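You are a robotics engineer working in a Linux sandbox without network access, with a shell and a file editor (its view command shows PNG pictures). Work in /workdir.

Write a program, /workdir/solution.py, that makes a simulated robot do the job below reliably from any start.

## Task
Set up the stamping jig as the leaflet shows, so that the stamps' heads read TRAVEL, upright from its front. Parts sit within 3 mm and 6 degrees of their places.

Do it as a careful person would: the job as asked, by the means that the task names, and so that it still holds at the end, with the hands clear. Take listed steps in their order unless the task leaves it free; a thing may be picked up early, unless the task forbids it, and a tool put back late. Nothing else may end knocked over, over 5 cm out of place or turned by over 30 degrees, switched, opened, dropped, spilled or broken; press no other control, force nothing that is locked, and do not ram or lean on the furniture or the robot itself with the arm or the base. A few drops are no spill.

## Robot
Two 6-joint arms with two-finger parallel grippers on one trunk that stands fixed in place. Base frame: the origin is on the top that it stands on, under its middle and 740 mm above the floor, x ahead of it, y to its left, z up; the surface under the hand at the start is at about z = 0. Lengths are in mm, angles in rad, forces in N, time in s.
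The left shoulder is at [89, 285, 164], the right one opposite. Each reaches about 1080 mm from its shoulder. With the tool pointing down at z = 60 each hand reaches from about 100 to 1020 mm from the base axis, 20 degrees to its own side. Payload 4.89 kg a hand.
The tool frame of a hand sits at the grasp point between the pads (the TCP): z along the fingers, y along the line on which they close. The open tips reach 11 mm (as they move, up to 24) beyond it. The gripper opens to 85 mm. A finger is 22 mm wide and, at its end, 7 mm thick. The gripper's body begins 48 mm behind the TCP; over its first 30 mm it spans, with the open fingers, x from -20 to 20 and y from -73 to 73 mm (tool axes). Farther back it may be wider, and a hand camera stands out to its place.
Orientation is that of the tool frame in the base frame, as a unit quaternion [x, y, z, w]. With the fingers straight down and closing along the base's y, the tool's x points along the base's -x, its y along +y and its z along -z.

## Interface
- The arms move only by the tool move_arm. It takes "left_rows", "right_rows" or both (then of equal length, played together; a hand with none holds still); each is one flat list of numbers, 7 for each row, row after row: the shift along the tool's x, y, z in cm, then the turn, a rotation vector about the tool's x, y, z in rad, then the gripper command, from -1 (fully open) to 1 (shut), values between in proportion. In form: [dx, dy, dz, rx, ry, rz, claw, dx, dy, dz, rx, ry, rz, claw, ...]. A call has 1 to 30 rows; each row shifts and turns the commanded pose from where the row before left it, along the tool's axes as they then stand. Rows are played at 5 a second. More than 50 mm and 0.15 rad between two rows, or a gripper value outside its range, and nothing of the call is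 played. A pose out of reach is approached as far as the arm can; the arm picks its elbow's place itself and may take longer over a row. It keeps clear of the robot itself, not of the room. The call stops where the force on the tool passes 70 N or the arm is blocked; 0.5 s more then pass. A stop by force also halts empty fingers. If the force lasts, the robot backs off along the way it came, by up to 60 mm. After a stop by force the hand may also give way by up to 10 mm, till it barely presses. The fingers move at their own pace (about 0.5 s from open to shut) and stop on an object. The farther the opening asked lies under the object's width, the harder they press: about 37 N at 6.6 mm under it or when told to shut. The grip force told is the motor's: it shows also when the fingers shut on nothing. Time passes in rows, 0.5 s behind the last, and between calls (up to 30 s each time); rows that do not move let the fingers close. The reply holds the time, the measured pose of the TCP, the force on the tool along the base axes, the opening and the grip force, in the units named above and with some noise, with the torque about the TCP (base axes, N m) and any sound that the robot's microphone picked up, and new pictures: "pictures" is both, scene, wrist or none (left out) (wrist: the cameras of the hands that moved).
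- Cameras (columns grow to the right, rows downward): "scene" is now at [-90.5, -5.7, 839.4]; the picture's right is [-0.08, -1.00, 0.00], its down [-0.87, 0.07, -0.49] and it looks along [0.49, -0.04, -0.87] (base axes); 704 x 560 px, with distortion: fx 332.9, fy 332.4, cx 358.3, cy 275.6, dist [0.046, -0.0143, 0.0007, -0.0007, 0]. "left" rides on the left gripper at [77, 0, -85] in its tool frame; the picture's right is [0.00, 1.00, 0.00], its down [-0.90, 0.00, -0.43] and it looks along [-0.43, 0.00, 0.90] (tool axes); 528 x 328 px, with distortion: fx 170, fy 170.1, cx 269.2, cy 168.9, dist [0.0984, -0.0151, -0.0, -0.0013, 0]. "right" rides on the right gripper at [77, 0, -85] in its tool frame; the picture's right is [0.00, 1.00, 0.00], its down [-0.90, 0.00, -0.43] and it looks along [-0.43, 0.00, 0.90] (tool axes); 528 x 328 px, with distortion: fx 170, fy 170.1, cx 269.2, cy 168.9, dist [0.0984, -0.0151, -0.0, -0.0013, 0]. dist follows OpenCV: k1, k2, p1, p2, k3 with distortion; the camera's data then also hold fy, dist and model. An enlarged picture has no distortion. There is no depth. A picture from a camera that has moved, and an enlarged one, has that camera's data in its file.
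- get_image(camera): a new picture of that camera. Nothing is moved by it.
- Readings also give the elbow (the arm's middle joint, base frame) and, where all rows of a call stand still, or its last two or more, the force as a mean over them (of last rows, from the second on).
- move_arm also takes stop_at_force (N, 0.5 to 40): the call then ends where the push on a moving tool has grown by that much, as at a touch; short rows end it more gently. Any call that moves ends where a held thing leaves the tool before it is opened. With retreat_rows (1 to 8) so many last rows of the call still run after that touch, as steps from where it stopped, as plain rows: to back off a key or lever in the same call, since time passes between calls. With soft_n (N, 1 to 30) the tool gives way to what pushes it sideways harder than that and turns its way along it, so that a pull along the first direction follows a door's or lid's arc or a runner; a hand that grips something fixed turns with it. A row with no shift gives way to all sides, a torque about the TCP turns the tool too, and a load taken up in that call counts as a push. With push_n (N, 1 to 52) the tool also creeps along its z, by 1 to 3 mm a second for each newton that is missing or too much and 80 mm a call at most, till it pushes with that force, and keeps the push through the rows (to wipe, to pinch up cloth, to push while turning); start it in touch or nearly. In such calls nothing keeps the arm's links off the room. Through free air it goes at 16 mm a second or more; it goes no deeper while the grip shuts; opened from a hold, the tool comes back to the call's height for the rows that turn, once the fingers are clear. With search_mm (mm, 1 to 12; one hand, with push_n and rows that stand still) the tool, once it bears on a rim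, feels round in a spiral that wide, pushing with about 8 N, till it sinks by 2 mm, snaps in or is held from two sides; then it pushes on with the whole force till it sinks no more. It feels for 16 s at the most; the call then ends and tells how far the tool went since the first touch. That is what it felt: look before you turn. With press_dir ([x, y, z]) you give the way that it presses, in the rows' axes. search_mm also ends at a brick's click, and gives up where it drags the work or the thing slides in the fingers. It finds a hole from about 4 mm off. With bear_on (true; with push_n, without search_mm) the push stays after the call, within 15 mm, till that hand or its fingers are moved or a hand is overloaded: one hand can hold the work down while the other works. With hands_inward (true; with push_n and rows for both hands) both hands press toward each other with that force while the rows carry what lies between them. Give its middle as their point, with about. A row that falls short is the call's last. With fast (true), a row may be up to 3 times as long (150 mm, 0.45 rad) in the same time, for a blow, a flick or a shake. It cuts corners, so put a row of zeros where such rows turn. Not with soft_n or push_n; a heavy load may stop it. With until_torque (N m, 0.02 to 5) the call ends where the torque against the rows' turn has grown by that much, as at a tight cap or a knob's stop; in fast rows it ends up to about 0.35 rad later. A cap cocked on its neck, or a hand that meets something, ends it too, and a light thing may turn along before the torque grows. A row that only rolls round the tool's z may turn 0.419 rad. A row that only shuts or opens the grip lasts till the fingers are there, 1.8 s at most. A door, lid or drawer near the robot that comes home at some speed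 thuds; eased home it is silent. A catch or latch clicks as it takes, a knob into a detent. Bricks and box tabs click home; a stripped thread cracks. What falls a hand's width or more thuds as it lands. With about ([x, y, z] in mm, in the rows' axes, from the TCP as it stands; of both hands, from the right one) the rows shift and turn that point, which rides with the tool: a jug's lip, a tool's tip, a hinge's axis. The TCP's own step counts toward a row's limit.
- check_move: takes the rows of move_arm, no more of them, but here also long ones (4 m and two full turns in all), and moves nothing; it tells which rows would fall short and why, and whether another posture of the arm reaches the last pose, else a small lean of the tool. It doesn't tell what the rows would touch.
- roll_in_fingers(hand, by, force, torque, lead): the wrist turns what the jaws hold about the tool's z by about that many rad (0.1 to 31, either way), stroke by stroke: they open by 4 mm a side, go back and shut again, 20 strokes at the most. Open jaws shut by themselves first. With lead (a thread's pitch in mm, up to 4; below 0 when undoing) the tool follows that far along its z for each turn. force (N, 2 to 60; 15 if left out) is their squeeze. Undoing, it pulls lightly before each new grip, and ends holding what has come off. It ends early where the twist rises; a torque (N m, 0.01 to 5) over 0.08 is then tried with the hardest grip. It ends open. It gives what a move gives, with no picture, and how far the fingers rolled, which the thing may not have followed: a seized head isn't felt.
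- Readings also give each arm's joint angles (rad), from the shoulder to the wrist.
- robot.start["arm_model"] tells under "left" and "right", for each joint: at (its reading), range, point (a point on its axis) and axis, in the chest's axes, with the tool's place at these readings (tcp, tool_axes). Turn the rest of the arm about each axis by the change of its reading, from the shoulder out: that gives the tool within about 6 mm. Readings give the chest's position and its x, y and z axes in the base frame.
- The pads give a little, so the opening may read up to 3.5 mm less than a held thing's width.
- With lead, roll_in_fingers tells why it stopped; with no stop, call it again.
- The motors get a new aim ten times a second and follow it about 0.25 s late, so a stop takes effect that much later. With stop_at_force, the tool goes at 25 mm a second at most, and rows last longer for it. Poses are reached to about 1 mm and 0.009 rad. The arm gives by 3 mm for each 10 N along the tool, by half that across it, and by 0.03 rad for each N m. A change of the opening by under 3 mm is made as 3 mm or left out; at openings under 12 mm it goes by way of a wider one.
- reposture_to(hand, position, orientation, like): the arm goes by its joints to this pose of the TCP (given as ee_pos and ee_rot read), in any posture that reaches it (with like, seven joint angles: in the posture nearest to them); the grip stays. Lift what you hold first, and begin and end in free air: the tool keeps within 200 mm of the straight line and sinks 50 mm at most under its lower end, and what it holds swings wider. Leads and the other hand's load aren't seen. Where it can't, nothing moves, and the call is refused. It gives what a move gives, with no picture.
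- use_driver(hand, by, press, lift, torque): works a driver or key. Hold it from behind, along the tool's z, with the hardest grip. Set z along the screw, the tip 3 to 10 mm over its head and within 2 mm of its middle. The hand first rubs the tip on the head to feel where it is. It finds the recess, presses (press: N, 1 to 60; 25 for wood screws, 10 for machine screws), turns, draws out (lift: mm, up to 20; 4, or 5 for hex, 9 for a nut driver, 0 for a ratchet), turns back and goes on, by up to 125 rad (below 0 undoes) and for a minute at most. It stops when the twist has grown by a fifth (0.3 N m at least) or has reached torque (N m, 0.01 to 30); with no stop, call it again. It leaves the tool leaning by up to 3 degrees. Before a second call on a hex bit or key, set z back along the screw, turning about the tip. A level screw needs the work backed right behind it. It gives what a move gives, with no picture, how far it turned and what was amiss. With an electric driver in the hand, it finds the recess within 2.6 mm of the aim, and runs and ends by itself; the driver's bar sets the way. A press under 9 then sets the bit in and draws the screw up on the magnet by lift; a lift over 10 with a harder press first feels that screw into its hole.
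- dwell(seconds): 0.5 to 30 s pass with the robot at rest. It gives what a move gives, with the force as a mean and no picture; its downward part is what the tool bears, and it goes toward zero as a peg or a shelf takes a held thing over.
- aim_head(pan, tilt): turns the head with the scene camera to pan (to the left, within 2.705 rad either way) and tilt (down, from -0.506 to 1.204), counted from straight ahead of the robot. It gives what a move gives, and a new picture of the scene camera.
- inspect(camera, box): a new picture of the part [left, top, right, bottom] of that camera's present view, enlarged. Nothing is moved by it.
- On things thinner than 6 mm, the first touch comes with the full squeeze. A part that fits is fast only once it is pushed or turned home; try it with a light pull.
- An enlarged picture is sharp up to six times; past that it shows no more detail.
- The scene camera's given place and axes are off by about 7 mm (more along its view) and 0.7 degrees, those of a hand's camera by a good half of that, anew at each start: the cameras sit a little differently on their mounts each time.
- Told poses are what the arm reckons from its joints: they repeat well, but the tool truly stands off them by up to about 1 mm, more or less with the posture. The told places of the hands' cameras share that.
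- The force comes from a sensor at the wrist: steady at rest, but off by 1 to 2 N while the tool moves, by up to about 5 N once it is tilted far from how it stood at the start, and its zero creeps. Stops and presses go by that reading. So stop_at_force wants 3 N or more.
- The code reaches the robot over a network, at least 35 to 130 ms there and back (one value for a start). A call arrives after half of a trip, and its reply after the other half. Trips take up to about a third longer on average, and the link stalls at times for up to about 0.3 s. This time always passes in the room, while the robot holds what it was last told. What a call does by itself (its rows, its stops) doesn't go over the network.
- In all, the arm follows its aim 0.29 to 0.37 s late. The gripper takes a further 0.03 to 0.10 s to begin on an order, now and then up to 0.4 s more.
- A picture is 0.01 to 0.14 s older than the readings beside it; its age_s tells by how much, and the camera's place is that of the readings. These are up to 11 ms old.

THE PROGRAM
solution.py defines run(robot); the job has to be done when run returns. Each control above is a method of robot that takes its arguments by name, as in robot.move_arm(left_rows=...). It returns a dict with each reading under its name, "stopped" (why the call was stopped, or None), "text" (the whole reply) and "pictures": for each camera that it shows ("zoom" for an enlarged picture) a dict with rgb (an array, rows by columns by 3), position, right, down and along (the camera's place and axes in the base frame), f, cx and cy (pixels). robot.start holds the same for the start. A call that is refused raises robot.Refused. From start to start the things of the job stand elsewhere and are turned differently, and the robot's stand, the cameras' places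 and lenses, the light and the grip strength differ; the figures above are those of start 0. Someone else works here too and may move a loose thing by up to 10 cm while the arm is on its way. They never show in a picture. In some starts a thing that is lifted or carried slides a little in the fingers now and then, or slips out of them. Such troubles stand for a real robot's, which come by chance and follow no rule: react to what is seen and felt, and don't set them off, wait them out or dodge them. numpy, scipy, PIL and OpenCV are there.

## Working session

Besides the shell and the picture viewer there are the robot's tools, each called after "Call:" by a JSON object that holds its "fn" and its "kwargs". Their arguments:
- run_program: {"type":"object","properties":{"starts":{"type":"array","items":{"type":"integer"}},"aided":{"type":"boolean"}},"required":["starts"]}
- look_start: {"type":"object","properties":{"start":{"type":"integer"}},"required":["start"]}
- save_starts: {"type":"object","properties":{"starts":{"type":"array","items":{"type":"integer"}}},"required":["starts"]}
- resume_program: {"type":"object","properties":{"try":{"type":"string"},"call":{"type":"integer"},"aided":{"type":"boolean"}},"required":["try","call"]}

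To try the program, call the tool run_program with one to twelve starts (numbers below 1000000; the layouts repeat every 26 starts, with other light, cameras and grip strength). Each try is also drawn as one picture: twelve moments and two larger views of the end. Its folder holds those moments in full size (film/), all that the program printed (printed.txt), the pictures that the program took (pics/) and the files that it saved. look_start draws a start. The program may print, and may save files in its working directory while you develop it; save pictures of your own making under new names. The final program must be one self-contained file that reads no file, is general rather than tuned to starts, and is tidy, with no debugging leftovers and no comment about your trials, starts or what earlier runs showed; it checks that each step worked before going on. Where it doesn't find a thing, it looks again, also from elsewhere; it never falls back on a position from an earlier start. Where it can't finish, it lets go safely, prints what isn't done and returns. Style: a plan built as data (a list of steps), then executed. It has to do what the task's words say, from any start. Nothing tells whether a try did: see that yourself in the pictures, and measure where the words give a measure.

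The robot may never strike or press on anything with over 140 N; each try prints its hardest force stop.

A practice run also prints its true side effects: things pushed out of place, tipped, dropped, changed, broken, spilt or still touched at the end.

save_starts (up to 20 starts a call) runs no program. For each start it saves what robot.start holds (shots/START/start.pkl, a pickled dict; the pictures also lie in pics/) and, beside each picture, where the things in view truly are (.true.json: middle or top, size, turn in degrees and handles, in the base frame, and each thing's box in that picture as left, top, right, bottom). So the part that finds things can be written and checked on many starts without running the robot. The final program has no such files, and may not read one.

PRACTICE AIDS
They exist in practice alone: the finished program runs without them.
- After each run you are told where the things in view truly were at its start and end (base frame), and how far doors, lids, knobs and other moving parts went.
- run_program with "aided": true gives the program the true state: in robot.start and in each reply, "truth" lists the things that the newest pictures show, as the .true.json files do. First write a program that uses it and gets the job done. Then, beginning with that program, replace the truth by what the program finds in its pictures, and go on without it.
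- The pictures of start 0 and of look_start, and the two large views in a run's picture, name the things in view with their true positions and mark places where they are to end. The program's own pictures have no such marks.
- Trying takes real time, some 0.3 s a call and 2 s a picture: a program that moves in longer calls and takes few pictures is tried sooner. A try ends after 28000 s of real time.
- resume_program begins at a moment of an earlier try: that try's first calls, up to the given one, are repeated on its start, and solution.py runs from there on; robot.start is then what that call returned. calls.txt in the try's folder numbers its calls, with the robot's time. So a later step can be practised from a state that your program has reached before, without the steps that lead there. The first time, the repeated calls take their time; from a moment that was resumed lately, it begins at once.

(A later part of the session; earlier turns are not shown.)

```bash
cd /workdir && sed -n 296,392p dev/p6_job.py; cat dev/p4_find.py
```

```text
        return {}

    def standing_stray(self, part, centre, radius):
        """The sighting of a stamp that stands anywhere in this region, or None."""
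        ticks = np.linspace(-radius, radius, 2 * math.ceil(radius / 100) + 1)[1::2]
        for dx, dy in itertools.product(ticks, repeat=2):
            middle = np.array([centre[0] + dx, centre[1] + dy, STAMP_SIZE[2] + BASE_TOP])
            view = self.hand.look(square_region(middle, 65, middle[2]))
            where = standing_stamp(view, part.letter, middle, 80) if view else None
            if where is not None:
                views = self.close_views(where, STAMP_SIZE, 12)
                fit = refine(views, STAMP.shape, where, (10, 10, 5, 0.03, 0.03, 0.1), self.covers(STAMP))
                if fit.score > GOOD_FIT:
                    return Sighting(STAMP, fit.pose, views)
        return None

    def find_stray(self, part):
        """A stamp that stands or lies anywhere. A second look from aside tells it from a drawing."""
        for centre, radius in self.lookouts(LYING_STAMP, self.astray):
            found = self.standing_stray(part, centre, radius) or self.identify([LYING_STAMP], centre, radius)
            if part.letter in self.read_rack(centre, radius):
                return Sighting(STAMP, self.last_seen.pop(part.name), [])
            if found:
                self.go(*(shifted(self.hand.aim, *step) for step in ((-30, 40), (-30, -40), (0, 50))))
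                if found.kind is LYING_STAMP:
                    views = found.views + self.close_views(found.pose, LYING_STAMP.size, 14)
                    found.pose = settle_on(views, LYING_STAMP, found.pose, self.covers(STAMP)).pose
                found = self.look_again(found)
            if found:
                self.astray = found.pose
                return found
        raise Trouble(f"{part.name} was not found")

    def find(self, part):
        if not part.letter:
            found = self.locate([kind for kind in (part.kind, part.fallen) if kind], self.last_seen.get(part.name))
            self.last_seen[part.name] = found.pose
            return found
        if self.astray is None and part.name not in self.last_seen:
            for centre, radius in self.lookouts(RACK, self.last_seen.get(RACK.name)):
                if part.letter in self.read_rack(centre, radius):
                    break
        if part.name in self.last_seen:
            return Sighting(STAMP, self.last_seen.pop(part.name), [])
        return self.find_stray(part)

    def read_again(self, part, where):
        """The sighting of a stamp in the rack from close above, or None if it isn't there any more."""
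        view = self.hand.look(box_corners(shifted(where, z=40), (12, 12, 30), 8))
        start = search([view], LABEL, where, {0: 4, 1: 4})
        fit = refine([view], LABEL, start, (3, 3, 0.3, 0.005, 0.005, 0.1), reaches=(1.2, 1, 0.8, 0.6, 0.6))
        reading = read_letter(view, fit.pose) if fit.score > GOOD_FIT else None
        if reading and reading[0] == part.letter and abs(gap(where, reading[1])[5]) < 0.3:
            return Sighting(STAMP, reading[1], [])
        return None

    # ------------------------------------------------------------ picking

    def seats(self, part):
        seat = self.jig @ part.seat
        return [seat] if part.letter else [seat, seat @ HALF_TURN]

    def crowding(self, tool):
        """How far the stamps in the rack and the jig's posts and stamps reach into the way of the fingers."""
        tops = [carry(where, (0, 0, STAMP_SIZE[2])) for name, where in self.last_seen.items() if name[:-1] == "stamp "]
        tops += [carry(self.jig, (x, 0, POST_TOP)) for x in (-POST_X, POST_X)]
        x, y, z = carry(inverse(tool), tops).T
        half_span = np.interp(z, [-30, -15, 5, 24], [75, 60, 32, 26])
        return float(np.sum((z < 24) * np.minimum(24 - np.abs(x), half_span - np.abs(y)).clip(0)))

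    def choose_grasp(self, part, found):
        """Where along a part, which way round and how tilted to grip it, so that the jig is in reach with it."""
        hand, kind = self.hand, found.kind
        height = max(CLEAR_HEIGHT + kind.tip_level + tip_reach(0), LOOK_HEIGHT)
        places = sorted(kind.grip_places, key=lambda place: self.crowding(grasp_pose(kind, found.pose, place, 0, 0.36)))
        # Upright pads ride over a tag that they cannot get under; their corners do not.
        slants = (SLANT, 0) if kind is TAG and self.blocks else (0,)
        turn = self.blocks // 2 if kind is TAG else self.blocks
        for slant, tilt, margin, place in itertools.product(slants, (0.36, 0.18, 0), (10, 0), np.roll(places, -turn)):
            options = []
            for flip, seat in itertools.product((0, math.pi), self.seats(part) if kind is part.kind else [found.pose]):
                grasp, goal = (grasp_pose(kind, where, place, flip, tilt, slant) for where in (found.pose, seat))
                cost = abs(hand.wrist(grasp) - hand.wrist(goal)) + 0.3 * abs(hand.wrist(grasp) - hand.wrist(hand.aim))
                cost += 0.5 * (grasp[0, 0] + goal[0, 0]) + 3 * (max(abs(hand.wrist(grasp)), abs(hand.wrist(goal))) > 2.7)
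                options.append((cost, flip, hand.harder(grasp, margin), hand.harder(goal, margin)))
            for _, flip, grasp, goal in sorted(options, key=lambda option: option[0]):
                if hand.can_reach(*self.route(grasp), *self.route(goal, grasp, height)):
                    return lambda where: grasp_pose(kind, where, place, flip, tilt, slant)
        raise Trouble(f"the {part.name} is out of reach")

    def pick(self, part, found, grasp_of):
        """Takes a last look at the part from just over it, grips it and lifts it free."""
        hand, kind = self.hand, found.kind
        corners = carry(inverse(grasp_of(found.pose)), box_corners(found.pose, kind.size))
        depth = kind.size[2] - kind.tip_level
        approach = max(depth, min(tip_reach(0) - corners[:, 2].min(), depth + 12)) + 10
        over = grasp_of(found.pose) @ flat(0, 0, -approach)


def settle_on(views, kind, guess, covers=()):
    """The best fit of a thing that was sighted at about this pose, trying the ways it may lie."""
    best = Fit(guess, 0.0, 0)
    if not views:
        return best

    def fit_from(start):
        start = search(views, kind.shape, start, {0: 12, 1: 8, 5: max(0.07, 9 / kind.size[0])}, covers)
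        unrolled = (*kind.slack[:3], 1e-4, *kind.slack[4:])
        start = refine(views, kind.shape, start, unrolled, covers, reaches=(3, 3, 2, 2, 1.5, 1)).pose
        return refine(views, kind.shape, start, kind.slack, covers, reaches=(1.5, 1.2, 1, 0.8, 0.6, 0.6))

    eye, half = views[0].camera[:3, 3], kind.size[2] / 2
    for height, slope, roll in kind.rests:
        spot = on_ray(eye, carry(guess, (0, 0, 2 * half)), height + 2 * half)
        start = flat(*spot[:2], height + half, heading(guess)) @ pose(turn=(roll, slope, 0)) @ flat(0, 0, -half)
        best = max(best, *(fit_from(start @ flat(0, 0, 0, turn)) for turn in kind.turns), key=merit_of)
        if best.score > SURE_FIT:
            break
    # A long thing looks nearly the same when it is shifted along its length.
    if 0.4 < best.score < 0.96 and kind.size[0] > 100:
        starts = [search(views, kind.shape, best.pose @ flat(k * SLOT_PITCH / 2, 0, 0), {0: SLOT_PITCH / 4}, covers)
                  for k in (-3, -2, -1, 1, 2, 3)]
        best = max(best, *(refine(views, kind.shape, start, kind.slack, covers) for start in starts), key=merit_of)
    return best


def merit_of(fit):
    return fit.score * (fit.count > 50 and lean(fit.pose) < 0.85)


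def learn_mount(hand, stations, poses, kind):
    """Finds where the camera truly sits, from one thing seen at several stations. Returns the thing's fit."""
    corners = box_corners(np.eye(4), kind.size)
    seen = [carry(inverse(views[0].camera) @ where, corners) for views, where in zip(stations, poses)]

    def unpack(x):
        return pose(x[:3], x[3:6]), flat(x[6], x[7], 0, x[8])

    def misfit(x):
        error, where = unpack(x)
        gaps = [carry(inverse(views[0].told @ error) @ where, corners) - points for views, points in zip(stations, seen)]
        return np.r_[np.ravel(gaps), x[:3] / 8, x[3:6] / 0.01]

    start = np.r_[np.zeros(6), poses[0][:2, 3], heading(poses[0])]
    hand.mount_error, where = unpack(least_squares(misfit, start).x)
    return refine(sum(stations, []), kind.shape, where, LEVEL, mount=True)


# ---------------------------------------------------------------- finding things by colour

def tints(image, seen):
    """How much warmer, greener and lighter than the mat each pixel is."""
    red, green, blue = np.moveaxis(np.log(cv2.GaussianBlur(image, (0, 0), 0.7) + 8), 2, 0)
    tint = np.stack([red - blue, green - red, (red + green + blue) / 3], -1)
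    mat = seen & (green - red > 0.08) & (green - blue > -0.03)
    return np.moveaxis(tint - (np.median(tint[mat], axis=0) if mat.sum() > 200 else (-0.1, 0.3, 3.9)), 2, 0)


def is_bare(view, frame, half_x, half_y):
    """Whether the view shows nothing but mat on a rectangle round the frame's origin."""
    image, seen = view.plane(frame, half_x, half_y, 4.0)
    red, green, blue = np.moveaxis(np.log(cv2.blur(image, (3, 3)) + 8), 2, 0)
    return np.mean(seen & (green - red > 0.05) & (green - blue > -0.1)) > 0.99


def on_leaflet(tint, seen, step):
    """The area of the leaflet, whose drawings look like the parts: pale paper that is larger than the jig."""
    warm, green, light = tint
    paper = (seen & (light > 0.5) & (green < -0.17) & (warm > -0.1) & (warm < 0.5)).astype(np.uint8)
    paper = cv2.morphologyEx(paper, cv2.MORPH_OPEN, np.ones((3, 3)))
    paper = cv2.morphologyEx(paper, cv2.MORPH_CLOSE, np.ones((5, 5)))
    area = np.zeros_like(paper)
    for outline in cv2.findContours(paper, cv2.RETR_EXTERNAL, cv2.CHAIN_APPROX_SIMPLE)[0]:
        if cv2.contourArea(outline) * step ** 2 > 7000 and cv2.contourArea(cv2.convexHull(outline)) * step ** 2 > 16000:
            cv2.fillConvexPoly(area, cv2.convexHull(outline), 1)
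    return area > 0


def sight(view, kind, centre, radius):
    """Poses, the likeliest first, at which a patch of the thing's colour has its outline."""
    step, (length, width, height) = 1.5, kind.size
    floor, count = kind.rests[0][0], 3 if length > 100 else 10
    radius = step * round(radius / step)
    image, seen = view.plane(flat(*centre, floor + height), radius, radius, step)
    tint = tints(image, seen)
    layers = np.dstack([kind.colour(*tint) * seen * ~on_leaflet(tint, seen, step), seen]).astype(np.float32)
    middle, side = (len(image) - 1) / 2, len(image)

    def average(turned, long, wide, dx=0.0, dy=0.0):
        size = 2 * round(long / step / 2) + 1, 2 * round(wide / step / 2) + 1
        total = cv2.blur(turned, size, borderType=cv2.BORDER_CONSTANT)
        total = np.roll(total, (-round(dy / step), -round(dx / step)), (0, 1))
        return (total[..., 0] + 0.02) / (total[..., 1] + 0.08), total[..., 1]

    found = []
    for degrees in range(0, 180, 3):
        turn = cv2.getRotationMatrix2D((middle, middle), degrees, 1)
        turned = cv2.warpAffine(layers, turn, (side, side))
        inside, share = average(turned, length, width - 2)
        flanks = [average(turned, length, 10, dy=sign * (width / 2 + 6))[0] for sign in (-1, 1)]
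        ends = [average(turned, 12, width, dx=sign * (length / 2 + 7))[0] for sign in (-1, 1)]
        merit = (inside - 0.35 * sum(flanks) - 0.15 * sum(ends)) * ramp(share, 0.3, 0.9)
        for _ in range(count):
            _, best, _, pixel = cv2.minMaxLoc(merit)
            spot = centre + (cv2.invertAffineTransform(turn) @ (*pixel, 1) - middle) * step
            found.append((best, flat(*spot, floor, math.radians(degrees))))
            cv2.circle(merit, pixel, round(length / 2 / step), 0, -1)
    kept = []
    for merit, where in sorted(found, key=lambda item: -item[0]):
        if merit > 0.28 and all(np.linalg.norm(where[:2, 3] - other[:2, 3]) > min(50, length / 3) for other in kept):
            kept.append(where)
    return kept[:count]


def redness(view, jig, side):
    """How red the middle of one long side of the jig is; None if the view doesn't show it."""
    face = jig @ pose((0, side * JIG_SIZE[1] / 2, BASE_TOP / 2), (math.pi / 2, 0, 0))
    if side * carry(inverse(jig), view.camera[:3, 3])[1] < JIG_SIZE[1] / 2 + 25:
        return None
    image, seen = view.plane(face, 40, 3, 1.0)
    if seen.mean() < 0.25:
        return None
    return float(np.percentile(np.log((image[seen][:, 0] + 8) / (image[seen][:, 1] + 8)), 70))


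def bevel_width(views, guide, side):
    """How wide the lit bevel under the slots looks on one face of the tipped guide. On its top it is wider."""
    patches = [view.plane(guide @ pose((slot_x(index), side * 10, 10), (math.pi / 2, 0, 0)), 4, 7, 0.1)
               for view in views for index in range(len(WORD))]
    profiles = [image.mean((1, 2)) for image, seen in patches if seen.all()]
    if not profiles:
        return 0.0
    profile = np.mean(profiles, axis=0)
    around = max(np.median(profile[:20]), np.median(profile[-30:]))
    return 0.1 * float(np.sum(profile > (around + profile.max()) / 2))


# ---------------------------------------------------------------- reading the stamps

def draw_label(letter, half, step):
    """A stamp's head as View.plane shows it: a dark letter on a pale label with a dark rim."""
    fine, count = 8, round(2 * half / step) + 1
    axis = (np.arange(count * fine) - (count * fine - 1) / 2) * step / fine
    ink = np.zeros((len(axis), len(axis)), np.uint8)
    strokes = [np.rint((np.array(stroke) - axis[0]) * fine / step).astype(np.int32) for stroke in LETTER_STROKES[letter]]
    cv2.polylines(ink, strokes, False, 1, round(1.35 * fine / step))
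    ink[np.abs(axis) > 3.7] = 0
    on_label = np.abs(axis) < LABEL_WIDTH / 2
    head = (np.outer(on_label, on_label) & (ink == 0)).astype(np.float32)
    return cv2.resize(cv2.GaussianBlur(head, (0, 0), 0.2 * fine / step), (count, count), interpolation=cv2.INTER_AREA)


LETTER_PATTERNS = {letter: draw_label(letter, 4.5, 0.25) for letter in LETTER_STROKES}
ANY_HEAD = np.mean([np.rot90(draw_label(letter, 6, 0.5), k) for letter in LETTER_STROKES for k in range(4)], axis=0)


def read_letter(view, stamp):
    """The letter on a stamp's head and the stamp's pose turned so that it is upright, or None."""
    results = []
    for quarter in range(4):
        turned = stamp @ flat(0, 0, 0, quarter * math.pi / 2)
        patch = view.plane(turned @ flat(0, 0, STAMP_SIZE[2]), 5, 5, 0.25)[0].mean(2)
        results += [(cv2.matchTemplate(patch, pattern, cv2.TM_CCOEFF_NORMED).max(), letter, turned)
                    for letter, pattern in LETTER_PATTERNS.items()]
    best, second = sorted(results, key=lambda item: -item[0])[:2]
    return best[1:] if best[0] > 0.72 and best[0] - second[0] > 0.03 else None


def read_stamps(view, holder, half_x, half_y):
    """The letters and poses of the stamps that stand, about square to it, on the xy plane of a frame."""
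    top = holder @ flat(0, 0, STAMP_SIZE[2])
    image = view.plane(top, half_x, half_y, 0.5)[0].min(2)
    match = cv2.matchTemplate(image, ANY_HEAD, cv2.TM_CCOEFF_NORMED)
    stamps = {}
    for _ in range(20):
        _, best, _, pixel = cv2.minMaxLoc(match)
        if best < 0.3:
            break
        cv2.circle(match, pixel, 14, 0, -1)
        start = holder @ flat(*(np.array(pixel) * 0.5 + 6 - (half_x, half_y)), 0)
        fit = refine([view], LABEL, start, (2, 2, 0.01, 1e-4, 1e-4, 0.2), reaches=(1.2, 1, 0.8, 0.6, 0.6))
        reading = read_letter(view, fit.pose) if fit.score > 0.6 else None
        if reading:
            stamps.setdefault(*reading)
    return stamps


def standing_stamp(view, letter, middle, radius):
    """The pose of the stamp with this letter, if it stands, at any height and turn, near the sight of a point."""
    step, label, best, start = 0.5, draw_label(letter, 9, 0.5), 0.6, None
    for floor in range(0, 60, 11):
        frame = flat(*on_ray(view.camera[:3, 3], middle, floor + STAMP_SIZE[2]))
        image = view.plane(frame, radius, radius, step)[0].min(2)
        for degrees in range(0, 360, 8):
            pattern = cv2.warpAffine(label, cv2.getRotationMatrix2D((18, 18), -degrees, 1), label.shape)[7:-7, 7:-7]
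            _, match, _, pixel = cv2.minMaxLoc(cv2.matchTemplate(image, pattern, cv2.TM_CCOEFF_NORMED))
            if match > best:
                spot = (np.array(pixel) + 11) * step - radius
                best, start = match, frame @ flat(*spot, -STAMP_SIZE[2], math.radians(degrees))
    if start is None:
        return None
    fit = refine([view], LABEL, start, (5, 5, 5, 1e-4, 1e-4, 0.2), reaches=(1.2, 1, 0.8, 0.6, 0.6))
    reading = read_letter(view, fit.pose)
    return reading[1] if reading and reading[0] == letter else None
```

```bash
cd /workdir && cat dev/p2_things.py; cat dev/tr.sh; cat dev/lv.py; cat dev/t20.py
```

```text
# ---------------------------------------------------------------- the things of the job
# Each thing's frame lies in the middle of its underside, x along its length. The word runs
# along the jig's x, the jig's front faces -y, and a stamp's letter stands upright along its y.

WORD = "TRAVEL"
BASE_TOP, ANVIL_TOP, PIN_TOP, COLLAR_TOP, POST_TOP = 16.0, 25.0, 31.0, 34.0, 62.0
POST_X, PIN_X, SLOT_PITCH = 81.0, 59.0, 17.0
TAG_SIZE, GUIDE_SIZE, STAMP_SIZE = (132.0, 20.0, 2.0), (190.0, 28.0, 20.0), (12.0, 12.0, 70.0)
JIG_SIZE, RACK_SIZE = (190.0, 68.0, BASE_TOP), (160.0, 110.0, 28.0)
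LABEL_WIDTH, TAPER_LENGTH, FACE_WIDTH, SOCKET_FLOOR = 10.7, 8.5, 8.8, 4.0

LETTER_STROKES = {
    "A": [[(-2.9, -4), (-0.1, 3.6), (0.1, 3.6), (2.9, -4)], [(-1.8, -1.3), (1.8, -1.3)]],
    "E": [[(2.5, 3.1), (-2.1, 3.1), (-2.1, -3.1), (2.7, -3.1)], [(-2.1, 0), (2.2, 0)]],
    "F": [[(2.3, 3.1), (-1.9, 3.1), (-1.9, -4)], [(-1.9, -0.4), (2.2, -0.4)]],
    "K": [[(-2.5, 4), (-2.5, -4)], [(2.8, 4), (-2, -0.9)], [(-0.4, 0.3), (2.9, -4)]],
    "L": [[(-1.85, 4), (-1.85, -3.1), (2.4, -3.1)]],
    "R": [[(-2.45, -4), (-2.45, 3.1), (1.2, 3.1), (2.3, 2.5), (2.6, 1.4), (2.2, 0.3), (1, -0.3), (-2.45, -0.3)],
          [(0.7, -0.3), (2.9, -4)]],
    "T": [[(-2.6, 3.1), (2.6, 3.1)], [(0, 3.1), (0, -4)]],
    "V": [[(-2.9, 4), (-0.1, -3.6), (0.1, -3.6), (2.9, 4)]],
}


def slot_x(index):
    return (index - (len(WORD) - 1) / 2) * SLOT_PITCH


def posts():
    shape = Shape()
    for x in (-POST_X, POST_X):
        shape.solid(18, 18, 0, COLLAR_TOP, x).solid(8, 8, 0, POST_TOP - 2, x)
    return shape


def jig_shape():
    length, width, _ = JIG_SIZE
    shape = posts().solid(length - 1, width - 1, 0, BASE_TOP - 0.3).solid(132, 14, 0, ANVIL_TOP - 0.1)
    shape.rectangle(length - 0.6, width - 0.9, BASE_TOP - 0.3).rectangle(131.8, 13.8, ANVIL_TOP - 0.1, steps=(3, 1.2))
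    for x in (-POST_X, POST_X):
        shape.circle(18, COLLAR_TOP, x, 28).circle(4, POST_TOP, x, 8)
    return shape


def tag_shape():
    length, width, height = TAG_SIZE
    shape = Shape().solid(length, width, -0.5, height)
    shape.rectangle(length, width, height, steps=(3, 1.5)).rectangle(length, width, 0)
    return shape.circle(5.1, height, -PIN_X).circle(5.1, height, PIN_X)


def guide_openings(z):
    shape = Shape().circle(8.8, z, -POST_X, 20).circle(8.8, z, POST_X, 20)
    for index in range(len(WORD)):
        shape.rectangle(12.8, 12.8, z, slot_x(index), steps=(3, 2.5))
    return shape


def guide_shape():
    length, width, height = GUIDE_SIZE
    shape = guide_openings(height - 1.1).solid(length, width, -0.5, height - 1.2)
    return shape.rectangle(length - 0.3, width - 0.3, height).rectangle(length, width, 0, steps=(8, 4))


def tipped_guide_shape():
    """The guide on one of its long sides, the slots looking along y."""
    length, height, width = GUIDE_SIZE
    shape = Shape().solid(length, width - 1.7, -0.5, height)
    shape.rectangle(length - 0.3, width - 0.3, height, steps=(4, 1)).rectangle(length, width, 0, steps=(8, 2))
    for side in (-1, 1):
        shape.join(guide_openings(0), pose((0, side * (width / 2 - 0.8), height / 2), (math.pi / 2, 0, 0)))
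    return shape


def label_shape():
    return Shape().rectangle(LABEL_WIDTH, LABEL_WIDTH, STAMP_SIZE[2], steps=(1, 1))


def stamp_shape():
    width, _, height = STAMP_SIZE
    shape = label_shape().solid(width, width, TAPER_LENGTH - 0.5, height).solid(FACE_WIDTH, FACE_WIDTH, -0.5, height)
    for side, z in ((width, height - 0.6), (width, TAPER_LENGTH), (FACE_WIDTH, 0)):
        shape.rectangle(side, side, z, steps=(1, 1))
    for corner in np.array([(1, 1, 0), (1, -1, 0), (-1, 1, 0), (-1, -1, 0)]) * (width / 2 - 0.12):
        shape.line(corner + (0, 0, TAPER_LENGTH), corner + (0, 0, height), 2.5)
    return shape


def lying_stamp_shape():
    """A stamp on its side, the head towards +x."""
    width, _, length = STAMP_SIZE
    shape = Shape().solid(length - TAPER_LENGTH, width, -0.5, width, TAPER_LENGTH / 2)
    shape.solid(length, FACE_WIDTH, -0.5, (width + FACE_WIDTH) / 2)
    for z in (0, width):
        shape.rectangle(length - TAPER_LENGTH, width - 0.2, z, TAPER_LENGTH / 2, steps=(2.5, 1))
    for y, z in itertools.product((-0.5, 0.5), repeat=2):
        tip = (-length / 2, y * FACE_WIDTH, width / 2 + z * FACE_WIDTH)
        shape.line(tip, (TAPER_LENGTH - length / 2, y * width, width / 2 + z * width), 1)
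        shape.line(tip, (-length / 2, 0, tip[2]), 1)
    return shape


def ramp(value, low, high):
    return np.clip((value - low) / (high - low), 0, 1)


# How much a pixel looks like a material, from how much warmer (red over blue), greener
# (green over red) and lighter it is than the mat.

def like_blued_steel(warm, green, light):
    return ramp(warm + green, -0.07, -0.14) * ramp(warm, -0.8, -0.5) * ramp(warm, 0.25, 0.12)


def like_steel(warm, green, light):
    return np.maximum(like_blued_steel(warm, green, light), ramp(green, -0.08, -0.16) * ramp(warm, 0.55, 0.35))


def like_brass(warm, green, light):
    return ramp(warm, 0.6, 1.5)


def like_blue(warm, green, light):
    return ramp(warm, -0.6, -1.0)


def like_wood(warm, green, light):
    return ramp(warm, 0.3, 0.5)


LEVEL = (10, 10, 0.01, 1e-4, 1e-4, 0.1)
ANY_WAY = (10, 10, 10, 0.05, 0.1, 0.1)


@dataclass(eq=False)
class Kind:
    """What a thing looks like, how it may lie and where it is gripped."""
    name: str
    size: tuple
    shape: Shape
    colour: object = None
    slack: tuple = LEVEL
    rests: tuple = ((0, 0, 0),)     # likely heights of its underside, each with a slope and a roll
    turns: tuple = (0,)             # the ways round that it may lie on an outline
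    tip_level: float = 0.0          # where the finger tips go, above its underside
    grip_places: tuple = (0,)       # where along its length it may be gripped, the best first


def level(*heights):
    return [(height, 0, 0) for height in heights]


def sloping(height, slope, roll=0.0):
    return sorted({(height, i * slope, j * roll) for i in (-1, 1) for j in (-1, 1)})


TAG = Kind("brass tag", TAG_SIZE, tag_shape(), like_brass, ANY_WAY,
           (*level(19, 10, 0, ANVIL_TOP + 3), *sloping(15, 0.1), *sloping(6, 0.1), *sloping(30, 0.3)),
           tip_level=-4.5, grip_places=(0, 22, -22, 40, -40))
GUIDE = Kind("stamp guide", GUIDE_SIZE, guide_shape(), like_blue, ANY_WAY,
             (*level(10), *sloping(7, 0.08), *level(0, 19), *sloping(6, 0, 0.3), *sloping(6, 0, 0.6),
              *level(COLLAR_TOP, POST_TOP - 5), *sloping(25, 0.25)),
             tip_level=5, grip_places=(0, 25, -25, 45, -45))
TIPPED_GUIDE = Kind("stamp guide", (190.0, 20.0, 28.0), tipped_guide_shape(), like_blue, ANY_WAY,
                    (*level(0, 10), *sloping(7, 0.08), *sloping(4, 0, 0.45), *level(20), *sloping(25, 0.25)),
                    tip_level=19, grip_places=(0, 25, -25, 45, -45))
# The pads are wider than a slot: gripping off-centre keeps them clear of the stamp set before.
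STAMP = Kind("stamp", STAMP_SIZE, stamp_shape(), None, ANY_WAY, tip_level=50, grip_places=(4,))
LYING_STAMP = Kind("stamp", (70.0, 12.0, 12.0), lying_stamp_shape(), like_blued_steel, ANY_WAY,
                   (*level(14, 0, RACK_SIZE[2], 54), *sloping(9, 0.28), *sloping(17, 0.55), *sloping(40, 0.45)),
                   (0, math.pi), tip_level=2.5, grip_places=(0, 12, -12, 24, -24))
RACK = Kind("stamp rack", RACK_SIZE, Shape(), like_wood)
LABEL = label_shape()


@dataclass(eq=False)
class Part:
    """A thing that goes into the jig."""
    name: str
    kind: Kind
    fallen: Kind            # what it is once it has fallen over, if it can
    seat: np.ndarray        # its pose in the jig's frame
    entry: float            # how far above its seat it first meets the jig
    letter: str = ""


def parts_in_order():
    foot = ANVIL_TOP + TAG_SIZE[2]
    return [Part(TAG.name, TAG, None, flat(0, 0, ANVIL_TOP), PIN_TOP - ANVIL_TOP),
            Part(GUIDE.name, GUIDE, TIPPED_GUIDE, flat(0, 0, COLLAR_TOP), POST_TOP - COLLAR_TOP),
            *(Part(f"stamp {letter}", STAMP, LYING_STAMP, flat(slot_x(index), 0, foot),
                   COLLAR_TOP + GUIDE_SIZE[2] - foot, letter) for index, letter in enumerate(WORD))]


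def jig_kind(fitted):
    """The jig as it looks with these parts in it. Once the guide is on, the guide stands for it."""
    guided = any(part.kind is GUIDE for part in fitted)
    shape = posts().join(GUIDE.shape, flat(0, 0, COLLAR_TOP)) if guided else jig_shape()
    for part in fitted:
        if part.kind is not GUIDE:
            length, width, height = part.kind.size
            x, _, z = part.seat[:3, 3]
            shape.solid(length + 2, width + 2, z - 1, z + height, x)
    if guided:
        return Kind("jig", (*GUIDE_SIZE[:2], COLLAR_TOP + GUIDE_SIZE[2]), shape, like_blue)
    return Kind("jig", JIG_SIZE, shape, like_steel)


def box_corners(where, size, margin=0.0, span=(-0.5, 0.5)):
    """The corners of a thing's box, or of the part of it between two shares of its length."""
    length, width, height = size
    return carry(where, [(x, y, z) for x in (span[0] * length - margin, span[1] * length + margin)
                         for y in (-width / 2 - margin, width / 2 + margin) for z in (0, height)])
#!/bin/bash
# tr.sh RUN FROM TO : compact trace
grep -v "set_opening\|> locate\|choose_grasp\|> find\|  find\|standing_st\|> look_again\|as much as\|line_up\|> back_off\|measure_jig\|> let_go\|> set_down\|sight (\|read_stamps\|is_seated\|! put\|! set_down\|! lay_out\|! stand_up\|s=0.[0-5]. n=[0-9]* $" /workdir/runs/$1*/trace.txt | awk -v a=$2 -v b=$3 '$1>=a && $1<=b' | sed 's/stopped in row//; s/the commanded pose is now the measured one//; s/(right hand)//; s/  */ /g; s/the right hand did not get there//' | cut -c1-${4:-150}
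import sys,pickle,cv2,numpy as np,math
sys.path.insert(0,'/workdir/dev')
import core as S
from dbg import *
def load(run):
    L=pickle.load(open(f'/workdir/runs/{run}/views.pkl','rb'))
    return L
def view(L,i):
    d=L[i]; h=FakeHand(); h.mount=d['mount'];h.mount_error=d['mount_error'].copy();h.tool=d['tool'];h.opening=d['opening'];h.side=d['side']
    p=dict(d['picture'],rgb=cv2.imdecode(d['picture']['rgb'],1))
    v=S.View(p,h); v.raw=p['rgb']; v.label=d['label']; return v
def tag(im,t):
    im=np.ascontiguousarray(im); cv2.putText(im,t,(5,18),0,0.6,(255,255,0),2); return im
if __name__=='__main__':
    import glob
    run=glob.glob('/workdir/runs/%s*'%sys.argv[1])[0].split('/')[-1]
    L=load(run); cols=int(sys.argv[2])
    save([tag(view(L,int(i)).raw.copy(),i) for i in sys.argv[3:]],cols=cols)
import sys,time; sys.path.insert(0,'/workdir/dev')
from lv import *
from scipy.spatial.transform import Rotation
def fm(m): return '[%.1f %.1f %.1f | %.1f %.1f %.1f]'%(*m[:3,3],*Rotation.from_matrix(m[:3,:3]).as_euler('ZYX',degrees=True))
def P(x,y,z,yaw): return S.flat(x,y,z,math.radians(yaw))
if __name__=='__main__':
  for run,ids,g in [('014_start12',(37,38),P(331.4,-265.1,10,75)),('014_start12',(44,45),P(335.7,-267.9,10,75)),('014_start12',(48,49),P(334.1,-263.5,10,75)),
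    ('014_start5',(69,70),P(333.3,-289.7,10,117)),('014_start5',(74,75),P(362,-250,10,105)),('014_start5',(77,78),P(366.1,-263.1,10,105)),('014_start5',(88,89),P(369.3,-264.1,10,105)),('014_start5',(96,97),P(369.1,-260.1,10,105)),
    ('014_start5',(79,80),P(339.4,-173.5,10,108)),('016_start6',(26,27),P(303,-397,10,86)),('016_start6',(28,29),P(295,-397,10,86))]:
    L=load(run); V=[view(L,i) for i in ids]; out=''
    for k in (S.GUIDE,S.TIPPED_GUIDE):
        t=time.time(); f=S.settle_on(V,k,g); out+='  %s %.2f n%d %.1fs'%(fm(f.pose),f.score,f.count,time.time()-t)
    print(run[4:],ids,out)
  L=load('014_start24');V=[view(L,85),view(L,86)]
  f=S.settle_on(V,S.jig_kind(S.parts_in_order()),P(238.3,124.7,0,63));print(fm(f.pose),f.score)
```

```bash
cd /workdir && ls runs/027_start13; grep -n "" runs/027_start13/printed.txt | head -30; dev/tr.sh 027_start13 60 330 170 | head -120
```

```text
calls.txt
film
film.png
pics
printed.txt
solution.py
trace.txt
views.pkl
1:Trying again: the right hand did not get there (stopped in row 10 (right hand): the held thing left the tool).
2:Trying again: the right hand did not get there (stopped in row 10 (right hand): the held thing left the tool).
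3:Trying again: the stamp guide is no longer where it was seen.
4:Trying again: the stamp guide is no longer where it was seen.
5:Trying again: the stamp guide is no longer where it was seen.
6:Trying again: the stamp guide is no longer where it was seen.
7:Trying again: the stamp guide is no longer where it was seen.
8:Trying again: the stamp guide is no longer where it was seen.
9:Trying again: the stamp guide is no longer where it was seen.
10:Trying again: the stamp guide is no longer where it was seen.
11:Trying again: the stamp guide is no longer where it was seen.
12:Trying again: the stamp guide is no longer where it was seen.
13:Stopped: the stamp guide is no longer where it was seen.
14:Not done: put the stamp guide in place; put the stamp T in place; put the stamp R in place; put the stamp A in place; put the stamp V in place; put the stamp E in place; put the stamp L in place; check that the heads read TRAVEL; take the hands clear.
 65.0 refine ((v16, v17, v18, v19)) -> Fit[221.9 -169.8 18.7 | 90.2 0.1 -1.1] s=0.99 n=442 
 65.0 refine ((v18, v19)) -> Fit[221.9 -169.8 18.7 | 90.2 0.1 -1.1] s=1.00 n=214 
 65.0 look_again -> brass tag20.0[221.9 -169.8 18.7 | 90.2 0.1 -1.1](v16, v17, v18, v19) 
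 73.7 sink (17.61, 2.00, 6) -> False [222.5 -169.7 37.6 | 90.2 -0.1 0.3] F=[-1. -0.1 -0.2]
 76.2 > put (brass tag)
 81.4 refine ((v20, v21)) -> Fit[254.2 81.2 83.8 | 36.5 0.1 0.2] s=1.00 n=138 
 81.4 measure_grip () -> None [-0.1 -0.1 -18.7 | 0.1 0.3 0.0]
 81.4 refine ((v22, v23)) -> Fit[275.0 52.2 0.0 | 36.3 -0.0 -0.0] s=0.94 n=211 
 89.2 sink (7.23, 1.00, 7) -> False [274.8 52.8 45.8 | 36.3 -0.1 0.1] F=[ 0.1 -0.3 -0.3]
 89.2 sink (-0.87, 2.00, 9) -> False [274.8 52.8 45.8 | 36.3 -0.1 0.1] F=[ 0.1 -0.3 -0.3]
 91.1 sink (10.13, 1.00, 6) -> True [275.1 52.8 43.5 | 36.3 -0.3 0.2] F=[-0.8 -0.1 0.6]
 96.5 refine ((v24, v25)) -> Fit[274.4 52.9 25.4 | 36.5 0.0 -0.0] s=0.99 n=256 
 96.5 > install (stamp guide)
 100.7 settle_on ((v27, v28), stamp guide) -> Fit[295.4 -169.8 10.4 | 90.1 -0.1 -0.3] s=0.98 n=384 
 106.0 settle_on ((v29, v30), stamp guide) -> Fit[295.9 -170.1 10.5 | 90.2 0.2 -0.6] s=0.94 n=368 
 106.0 locate -> stamp guide28.0[295.9 -170.1 10.5 | 90.2 0.2 -0.6](v29, v30) 
 106.0 > pick (stamp guide, stamp guide28.0[295.9 -170.1 10.5 | 90.2 0.2 -0.6](v29, v30), )
 114.9 refine ((v29, v30, v31, v32)) -> Fit[296.0 -169.7 10.2 | 90.2 -0.0 -0.2] s=0.86 n=693 
 114.9 refine ((v31, v32)) -> Fit[296.1 -169.5 10.2 | 90.2 -0.0 -0.2] s=0.94 n=326 
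 114.9 look_again -> stamp guide28.0[296.0 -169.7 10.2 | 90.2 -0.0 -0.2](v29, v30, v31, v32) 
 119.2 sink (26.60, 4.00, 6) -> False [295.6 -169.5 38.2 | 90.0 -0.1 -0.0] F=[-0.7 -0.4 0.4]
 121.7 > put (stamp guide)
 124.5 STOPPED 10 : the held thing left the tool; [274.4, -40.6, 136.5] [-1.0, 0.0, 0.0] 0.0
 124.5 SOUND heard: thud
 130.4 settle_on ((v36, v37), stamp guide) -> Fit[334.1 -98.8 9.3 | 51.8 4.7 4.7] s=0.96 n=390 
 135.7 settle_on ((v38, v39), stamp guide) -> Fit[333.6 -98.8 9.7 | 51.7 4.7 4.6] s=0.98 n=375 
 135.7 locate -> stamp guide28.0[333.6 -98.8 9.7 | 51.7 4.7 4.6](v38, v39) 
 135.7 > pick (stamp guide, stamp guide28.0[333.6 -98.8 9.7 | 51.7 4.7 4.6](v38, v39), )
 144.7 refine ((v38, v39, v40, v41)) -> Fit[333.6 -98.7 9.8 | 51.7 4.8 5.0] s=0.96 n=701 
 144.7 refine ((v40, v41)) -> Fit[333.7 -98.8 9.8 | 51.7 4.8 5.0] s=0.97 n=326 
 144.7 look_again -> stamp guide28.0[333.6 -98.7 9.8 | 51.7 4.8 5.0](v38, v39, v40, v41) 
 149.0 sink (26.16, 4.00, 6) -> False [337.0 -98.5 38.5 | 51.6 4.8 5.2] F=[-0.9 -0.3 0.1]
 151.5 > put (stamp guide)
 154.6 STOPPED 10 : the held thing left the tool; [277.3, 27.8, 138.3] [-0.3, -0.3, 0.0] 0.0
 154.6 SOUND heard: thud
 160.6 settle_on ((v42, v43), stamp guide) -> Fit[286.8 37.6 14.1 | 36.4 -0.2 -3.2] s=0.96 n=197 
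 160.6 locate -> stamp guide20.0[286.8 37.6 14.1 | 36.4 -0.2 -3.2](v42, v43) 
 160.6 > top_side ([286.8 37.6 14.1 | 36.4 -0.2 -3.2])
 167.2 bevel_width ((v44, v45), 1) -> 0.80 
 174.4 bevel_width ((v46, v47), -1) -> 0.50 
 174.4 top_side -> [286.8 37.6 14.1 | 36.4 -0.2 -3.2] 
 174.4 > pick (stamp guide, stamp guide20.0[286.8 37.6 14.1 | 36.4 -0.2 -3.2](v42, v43), )
 185.0 ! pick the stamp guide is no longer where it was seen
 192.0 settle_on ((v50, v51), stamp guide) -> Fit[288.8 38.4 9.6 | 36.6 -1.6 -3.5] s=0.87 n=194 
 192.0 locate -> stamp guide20.0[288.8 38.4 9.6 | 36.6 -1.6 -3.5](v50, v51) 
 192.0 > top_side ([288.8 38.4 9.6 | 36.6 -1.6 -3.5])
 197.8 bevel_width ((v52, v53), 1) -> 0.40 
 205.0 bevel_width ((v54, v55), -1) -> 2.90 
 205.0 top_side -> [288.8 38.4 9.6 | -143.4 1.6 3.5] 
 205.0 > pick (stamp guide, stamp guide20.0[288.8 38.4 9.6 | -143.4 1.6 3.5](v50, v51), )
 215.8 ! pick the stamp guide is no longer where it was seen
 223.1 settle_on ((v58, v59), stamp guide) -> Fit[289.0 38.7 9.9 | 36.7 -1.8 -3.3] s=0.88 n=192 
 223.1 locate -> stamp guide20.0[289.0 38.7 9.9 | 36.7 -1.8 -3.3](v58, v59) 
 223.1 > top_side ([289.0 38.7 9.9 | 36.7 -1.8 -3.3])
 228.9 bevel_width ((v60, v61), 1) -> 0.40 
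 236.1 bevel_width ((v62, v63), -1) -> 1.10 
 236.1 top_side -> [289.0 38.7 9.9 | -143.3 1.8 3.3] 
 236.1 > pick (stamp guide, stamp guide20.0[289.0 38.7 9.9 | -143.3 1.8 3.3](v58, v59), )
 246.9 ! pick the stamp guide is no longer where it was seen
 253.8 settle_on ((v66, v67), stamp guide) -> Fit[289.1 38.4 9.2 | 36.6 -1.5 -3.3] s=0.88 n=185 
 253.8 locate -> stamp guide20.0[289.1 38.4 9.2 | 36.6 -1.5 -3.3](v66, v67) 
 253.8 > top_side ([289.1 38.4 9.2 | 36.6 -1.5 -3.3])
 259.8 bevel_width ((v68, v69), 1) -> 0.80 
 267.0 bevel_width ((v70, v71), -1) -> 2.20 
 267.0 top_side -> [289.1 38.4 9.2 | -143.4 1.5 3.3] 
 267.0 > pick (stamp guide, stamp guide20.0[289.1 38.4 9.2 | -143.4 1.5 3.3](v66, v67), )
 277.8 ! pick the stamp guide is no longer where it was seen
 284.7 settle_on ((v74, v75), stamp guide) -> Fit[289.1 38.4 9.4 | 36.6 -1.5 -3.4] s=0.88 n=187 
 284.7 locate -> stamp guide20.0[289.1 38.4 9.4 | 36.6 -1.5 -3.4](v74, v75) 
 284.7 > top_side ([289.1 38.4 9.4 | 36.6 -1.5 -3.4])
 290.5 bevel_width ((v76, v77), 1) -> 0.30 
 297.7 bevel_width ((v78, v79), -1) -> 3.60 
 297.7 top_side -> [289.1 38.4 9.4 | -143.4 1.5 3.4] 
 297.7 > pick (stamp guide, stamp guide20.0[289.1 38.4 9.4 | -143.4 1.5 3.4](v74, v75), )
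 308.5 ! pick the stamp guide is no longer where it was seen
 315.4 settle_on ((v82, v83), stamp guide) -> Fit[289.1 38.7 9.7 | 36.6 -1.5 -3.1] s=0.87 n=192 
 315.4 locate -> stamp guide20.0[289.1 38.7 9.7 | 36.6 -1.5 -3.1](v82, v83) 
 315.4 > top_side ([289.1 38.7 9.7 | 36.6 -1.5 -3.1])
 321.3 bevel_width ((v84, v85), 1) -> 0.60 
 328.5 bevel_width ((v86, v87), -1) -> 2.80 
 328.5 top_side -> [289.1 38.7 9.7 | -143.4 1.5 3.1] 
 328.5 > pick (stamp guide, stamp guide20.0[289.1 38.7 9.7 | -143.4 1.5 3.1](v82, v83), )
```

```bash
cd /workdir && python3 dev/lv.py 027_start13 3 42 43 44 48 49 50 && python3 -c "
from PIL import Image; im=Image.open('/tmp/a.png'); print(im.size)"
```

```text
(1584, 656)
```

View /tmp/a.png

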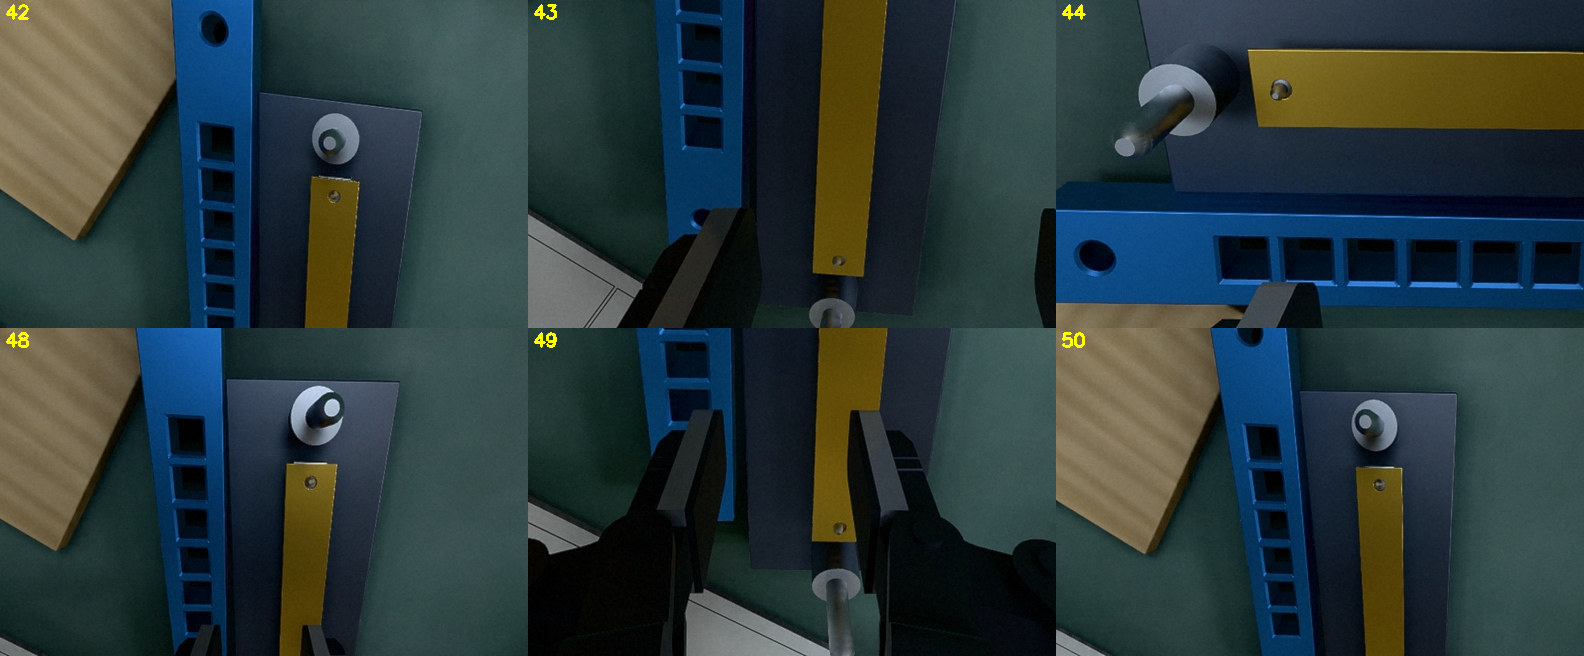

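```bash
cd /workdir && sed -n 1,75p dev/p3_fit.py; cat runs/027_start20/printed.txt | sed 's/the right hand did not get there//' | cut -c1-130; echo; cat runs/027_start24/printed.txt | sed 's/the right hand did not get there//' | cut -c1-130
```

```text
# ---------------------------------------------------------------- pictures

def camera_pose(picture):
    m = np.eye(4)
    m[:3] = np.column_stack([picture[key] for key in ("right", "down", "along", "position")])
    return m


def sample(image, pixels, border=cv2.BORDER_REPLICATE):
    """The image's values at an array (rows, columns, 2) of pixel places."""
    return cv2.remap(image, pixels.astype(np.float32), None, cv2.INTER_LINEAR, borderMode=border)


class View:
    """An enlarged picture of a hand camera, with the tool as it stood then."""

    def __init__(self, picture, hand):
        self.hand = hand
        self.told = camera_pose(picture)
        self.tool = self.told @ inverse(hand.mount)
        self.solids = gripper_solids(hand.opening)
        self.focal = picture["f"]
        self.centre = np.array([picture["cx"], picture["cy"]])
        self.image = cv2.GaussianBlur(picture["rgb"].astype(np.float32), (0, 0), 0.7)

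    @property
    def camera(self):
        return self.told @ self.hand.mount_error

    def project(self, points):
        local = carry(inverse(self.camera), points)
        return local[..., :2] / np.maximum(local[..., 2:], 1.0) * self.focal + self.centre

    def sees(self, points, margin=4):
        """Which points are inside the picture and not behind the gripper."""
        pixels = self.project(points)
        inside = ((pixels > margin) & (pixels < np.array(self.image.shape[1::-1]) - 1 - margin)).all(1)
        to_tool = inverse(self.tool)
        return inside & ~hidden(carry(to_tool, points), carry(to_tool, self.camera[:3, 3]), self.solids)

    def plane(self, frame, half_x, half_y, step):
        """The xy plane of a frame as a picture (x along the columns, y along the rows), and where it is seen."""
        x, y = np.meshgrid(np.arange(-half_x, half_x + step / 2, step), np.arange(-half_y, half_y + step / 2, step))
        points = carry(frame, np.stack([x, y, np.zeros_like(x)], -1))
        return sample(self.image, self.project(points)), self.sees(points.reshape(-1, 3), 1).reshape(x.shape)


# ---------------------------------------------------------------- fitting a shape to pictures

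class Edges:
    """How the picture changes across each edge point of a shape that one view shows."""

    STEP = 0.5

    def __init__(self, view, shape, where, reach, covers=()):
        eye = view.camera[:3, 3]
        world = carry(where, shape.points)
        seen = view.sees(world) & ~hidden(shape.points, carry(inverse(where), eye), shape.solids)
        for frame, solids in covers:
            seen &= ~hidden(carry(inverse(frame), world), carry(inverse(frame), eye), solids)
        self.view, self.points = view, shape.points[seen]
        if not seen.any():
            return
        world = world[seen]
        self.pixels = view.project(world)
        along = unit(view.project(world + 0.1 * shape.tangents[seen] @ where[:3, :3].T) - self.pixels)
        self.normals = along[:, ::-1] * (1, -1)
        self.scale = view.focal / carry(inverse(view.camera), world)[:, 2]
        span = math.ceil((reach * self.scale.max() + 4) / self.STEP)
        self.offsets = np.arange(-span, span + 1) * self.STEP
        across = self.pixels[:, None] + self.offsets[:, None] * self.normals[:, None]
        colour = np.mean([sample(view.image, across + k * along[:, None]) for k in (-1.5, 0, 1.5)], axis=0)
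        self.slope = np.linalg.norm(np.gradient(colour, self.STEP, axis=1), axis=2)
Trying again: the stamp slipped out of the fingers.
Trying again:  (stopped in row 4 (right hand): the held thing left the tool).
Trying again: the stamp slipped out of the fingers.
GAVE UP stamp T  (stopped in row 1 (right hand): the held thing left the tool)
Trying again: the stamp slipped out of the fingers.
Trying again:  (stopped in row 25 (right hand): the force on the tool changed by as much as was asked).
Trying again:  (stopped in row 4 (right hand): the held thing left the tool).
Trying again: the stamp R is no longer where it was seen.
Trying again:  (stopped in row 3 (right hand): the held thing left the tool).
Trying again:  (stopped in row 6 (right hand): the held thing left the tool).
Trying again:  (stopped in row 15 (right hand): the held thing left the tool).
Trying again:  (stopped in row 25 (right hand): the force on the tool changed by as much as was asked).
Trying again:  (stopped in row 25 (right hand): the force on the tool changed by as much as was asked).
Trying again: the fingers did not get down round the stamp R.
Trying again:  (stopped in row 25 (right hand): the force on the tool changed by as much as was asked).
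Trying again:  (stopped in row 25 (right hand): the force on the tool changed by as much as was asked).
GAVE UP stamp R  (stopped in row 25 (right hand): the force on the tool changed by as much as was asked)
Trying again: the stamp slipped out of the fingers.
Trying again:  (out of reach).
Trying again:  (stopped in row 3 (right hand): the force on the tool changed by as much as was asked).
Trying again:  (stopped in row 2 (right hand): the force on the tool changed by as much as was asked).
Trying again:  (out of reach).
Trying again:  (stopped in row 9 (right hand): the held thing left the tool).
Trying again: the stamp slipped out of the fingers.
Trying again: the stamp slipped out of the fingers.
Trying again: the stamp slipped out of the fingers.
Trying again:  (stopped in row 10 (right hand): the held thing left the tool).
Trying again:  (stopped in row 15 (right hand): the held thing left the tool).
The jig is set up and reads TRAVEL.

Trying again: the stamp slipped out of the fingers.
Trying again: the stamp T is no longer where it was seen.
Trying again:  (stopped in row 21 (right hand): the force on the tool changed by as much as was asked).
Trying again: the stamp slipped out of the fingers.
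Trying again: the stamp slipped out of the fingers.
Trying again: the stamp slipped out of the fingers.
Trying again: the stamp slipped out of the fingers.
Trying again: the stamp slipped out of the fingers.
Trying again: the stamp L is no longer where it was seen.
The jig is set up and reads TRAVEL.
```

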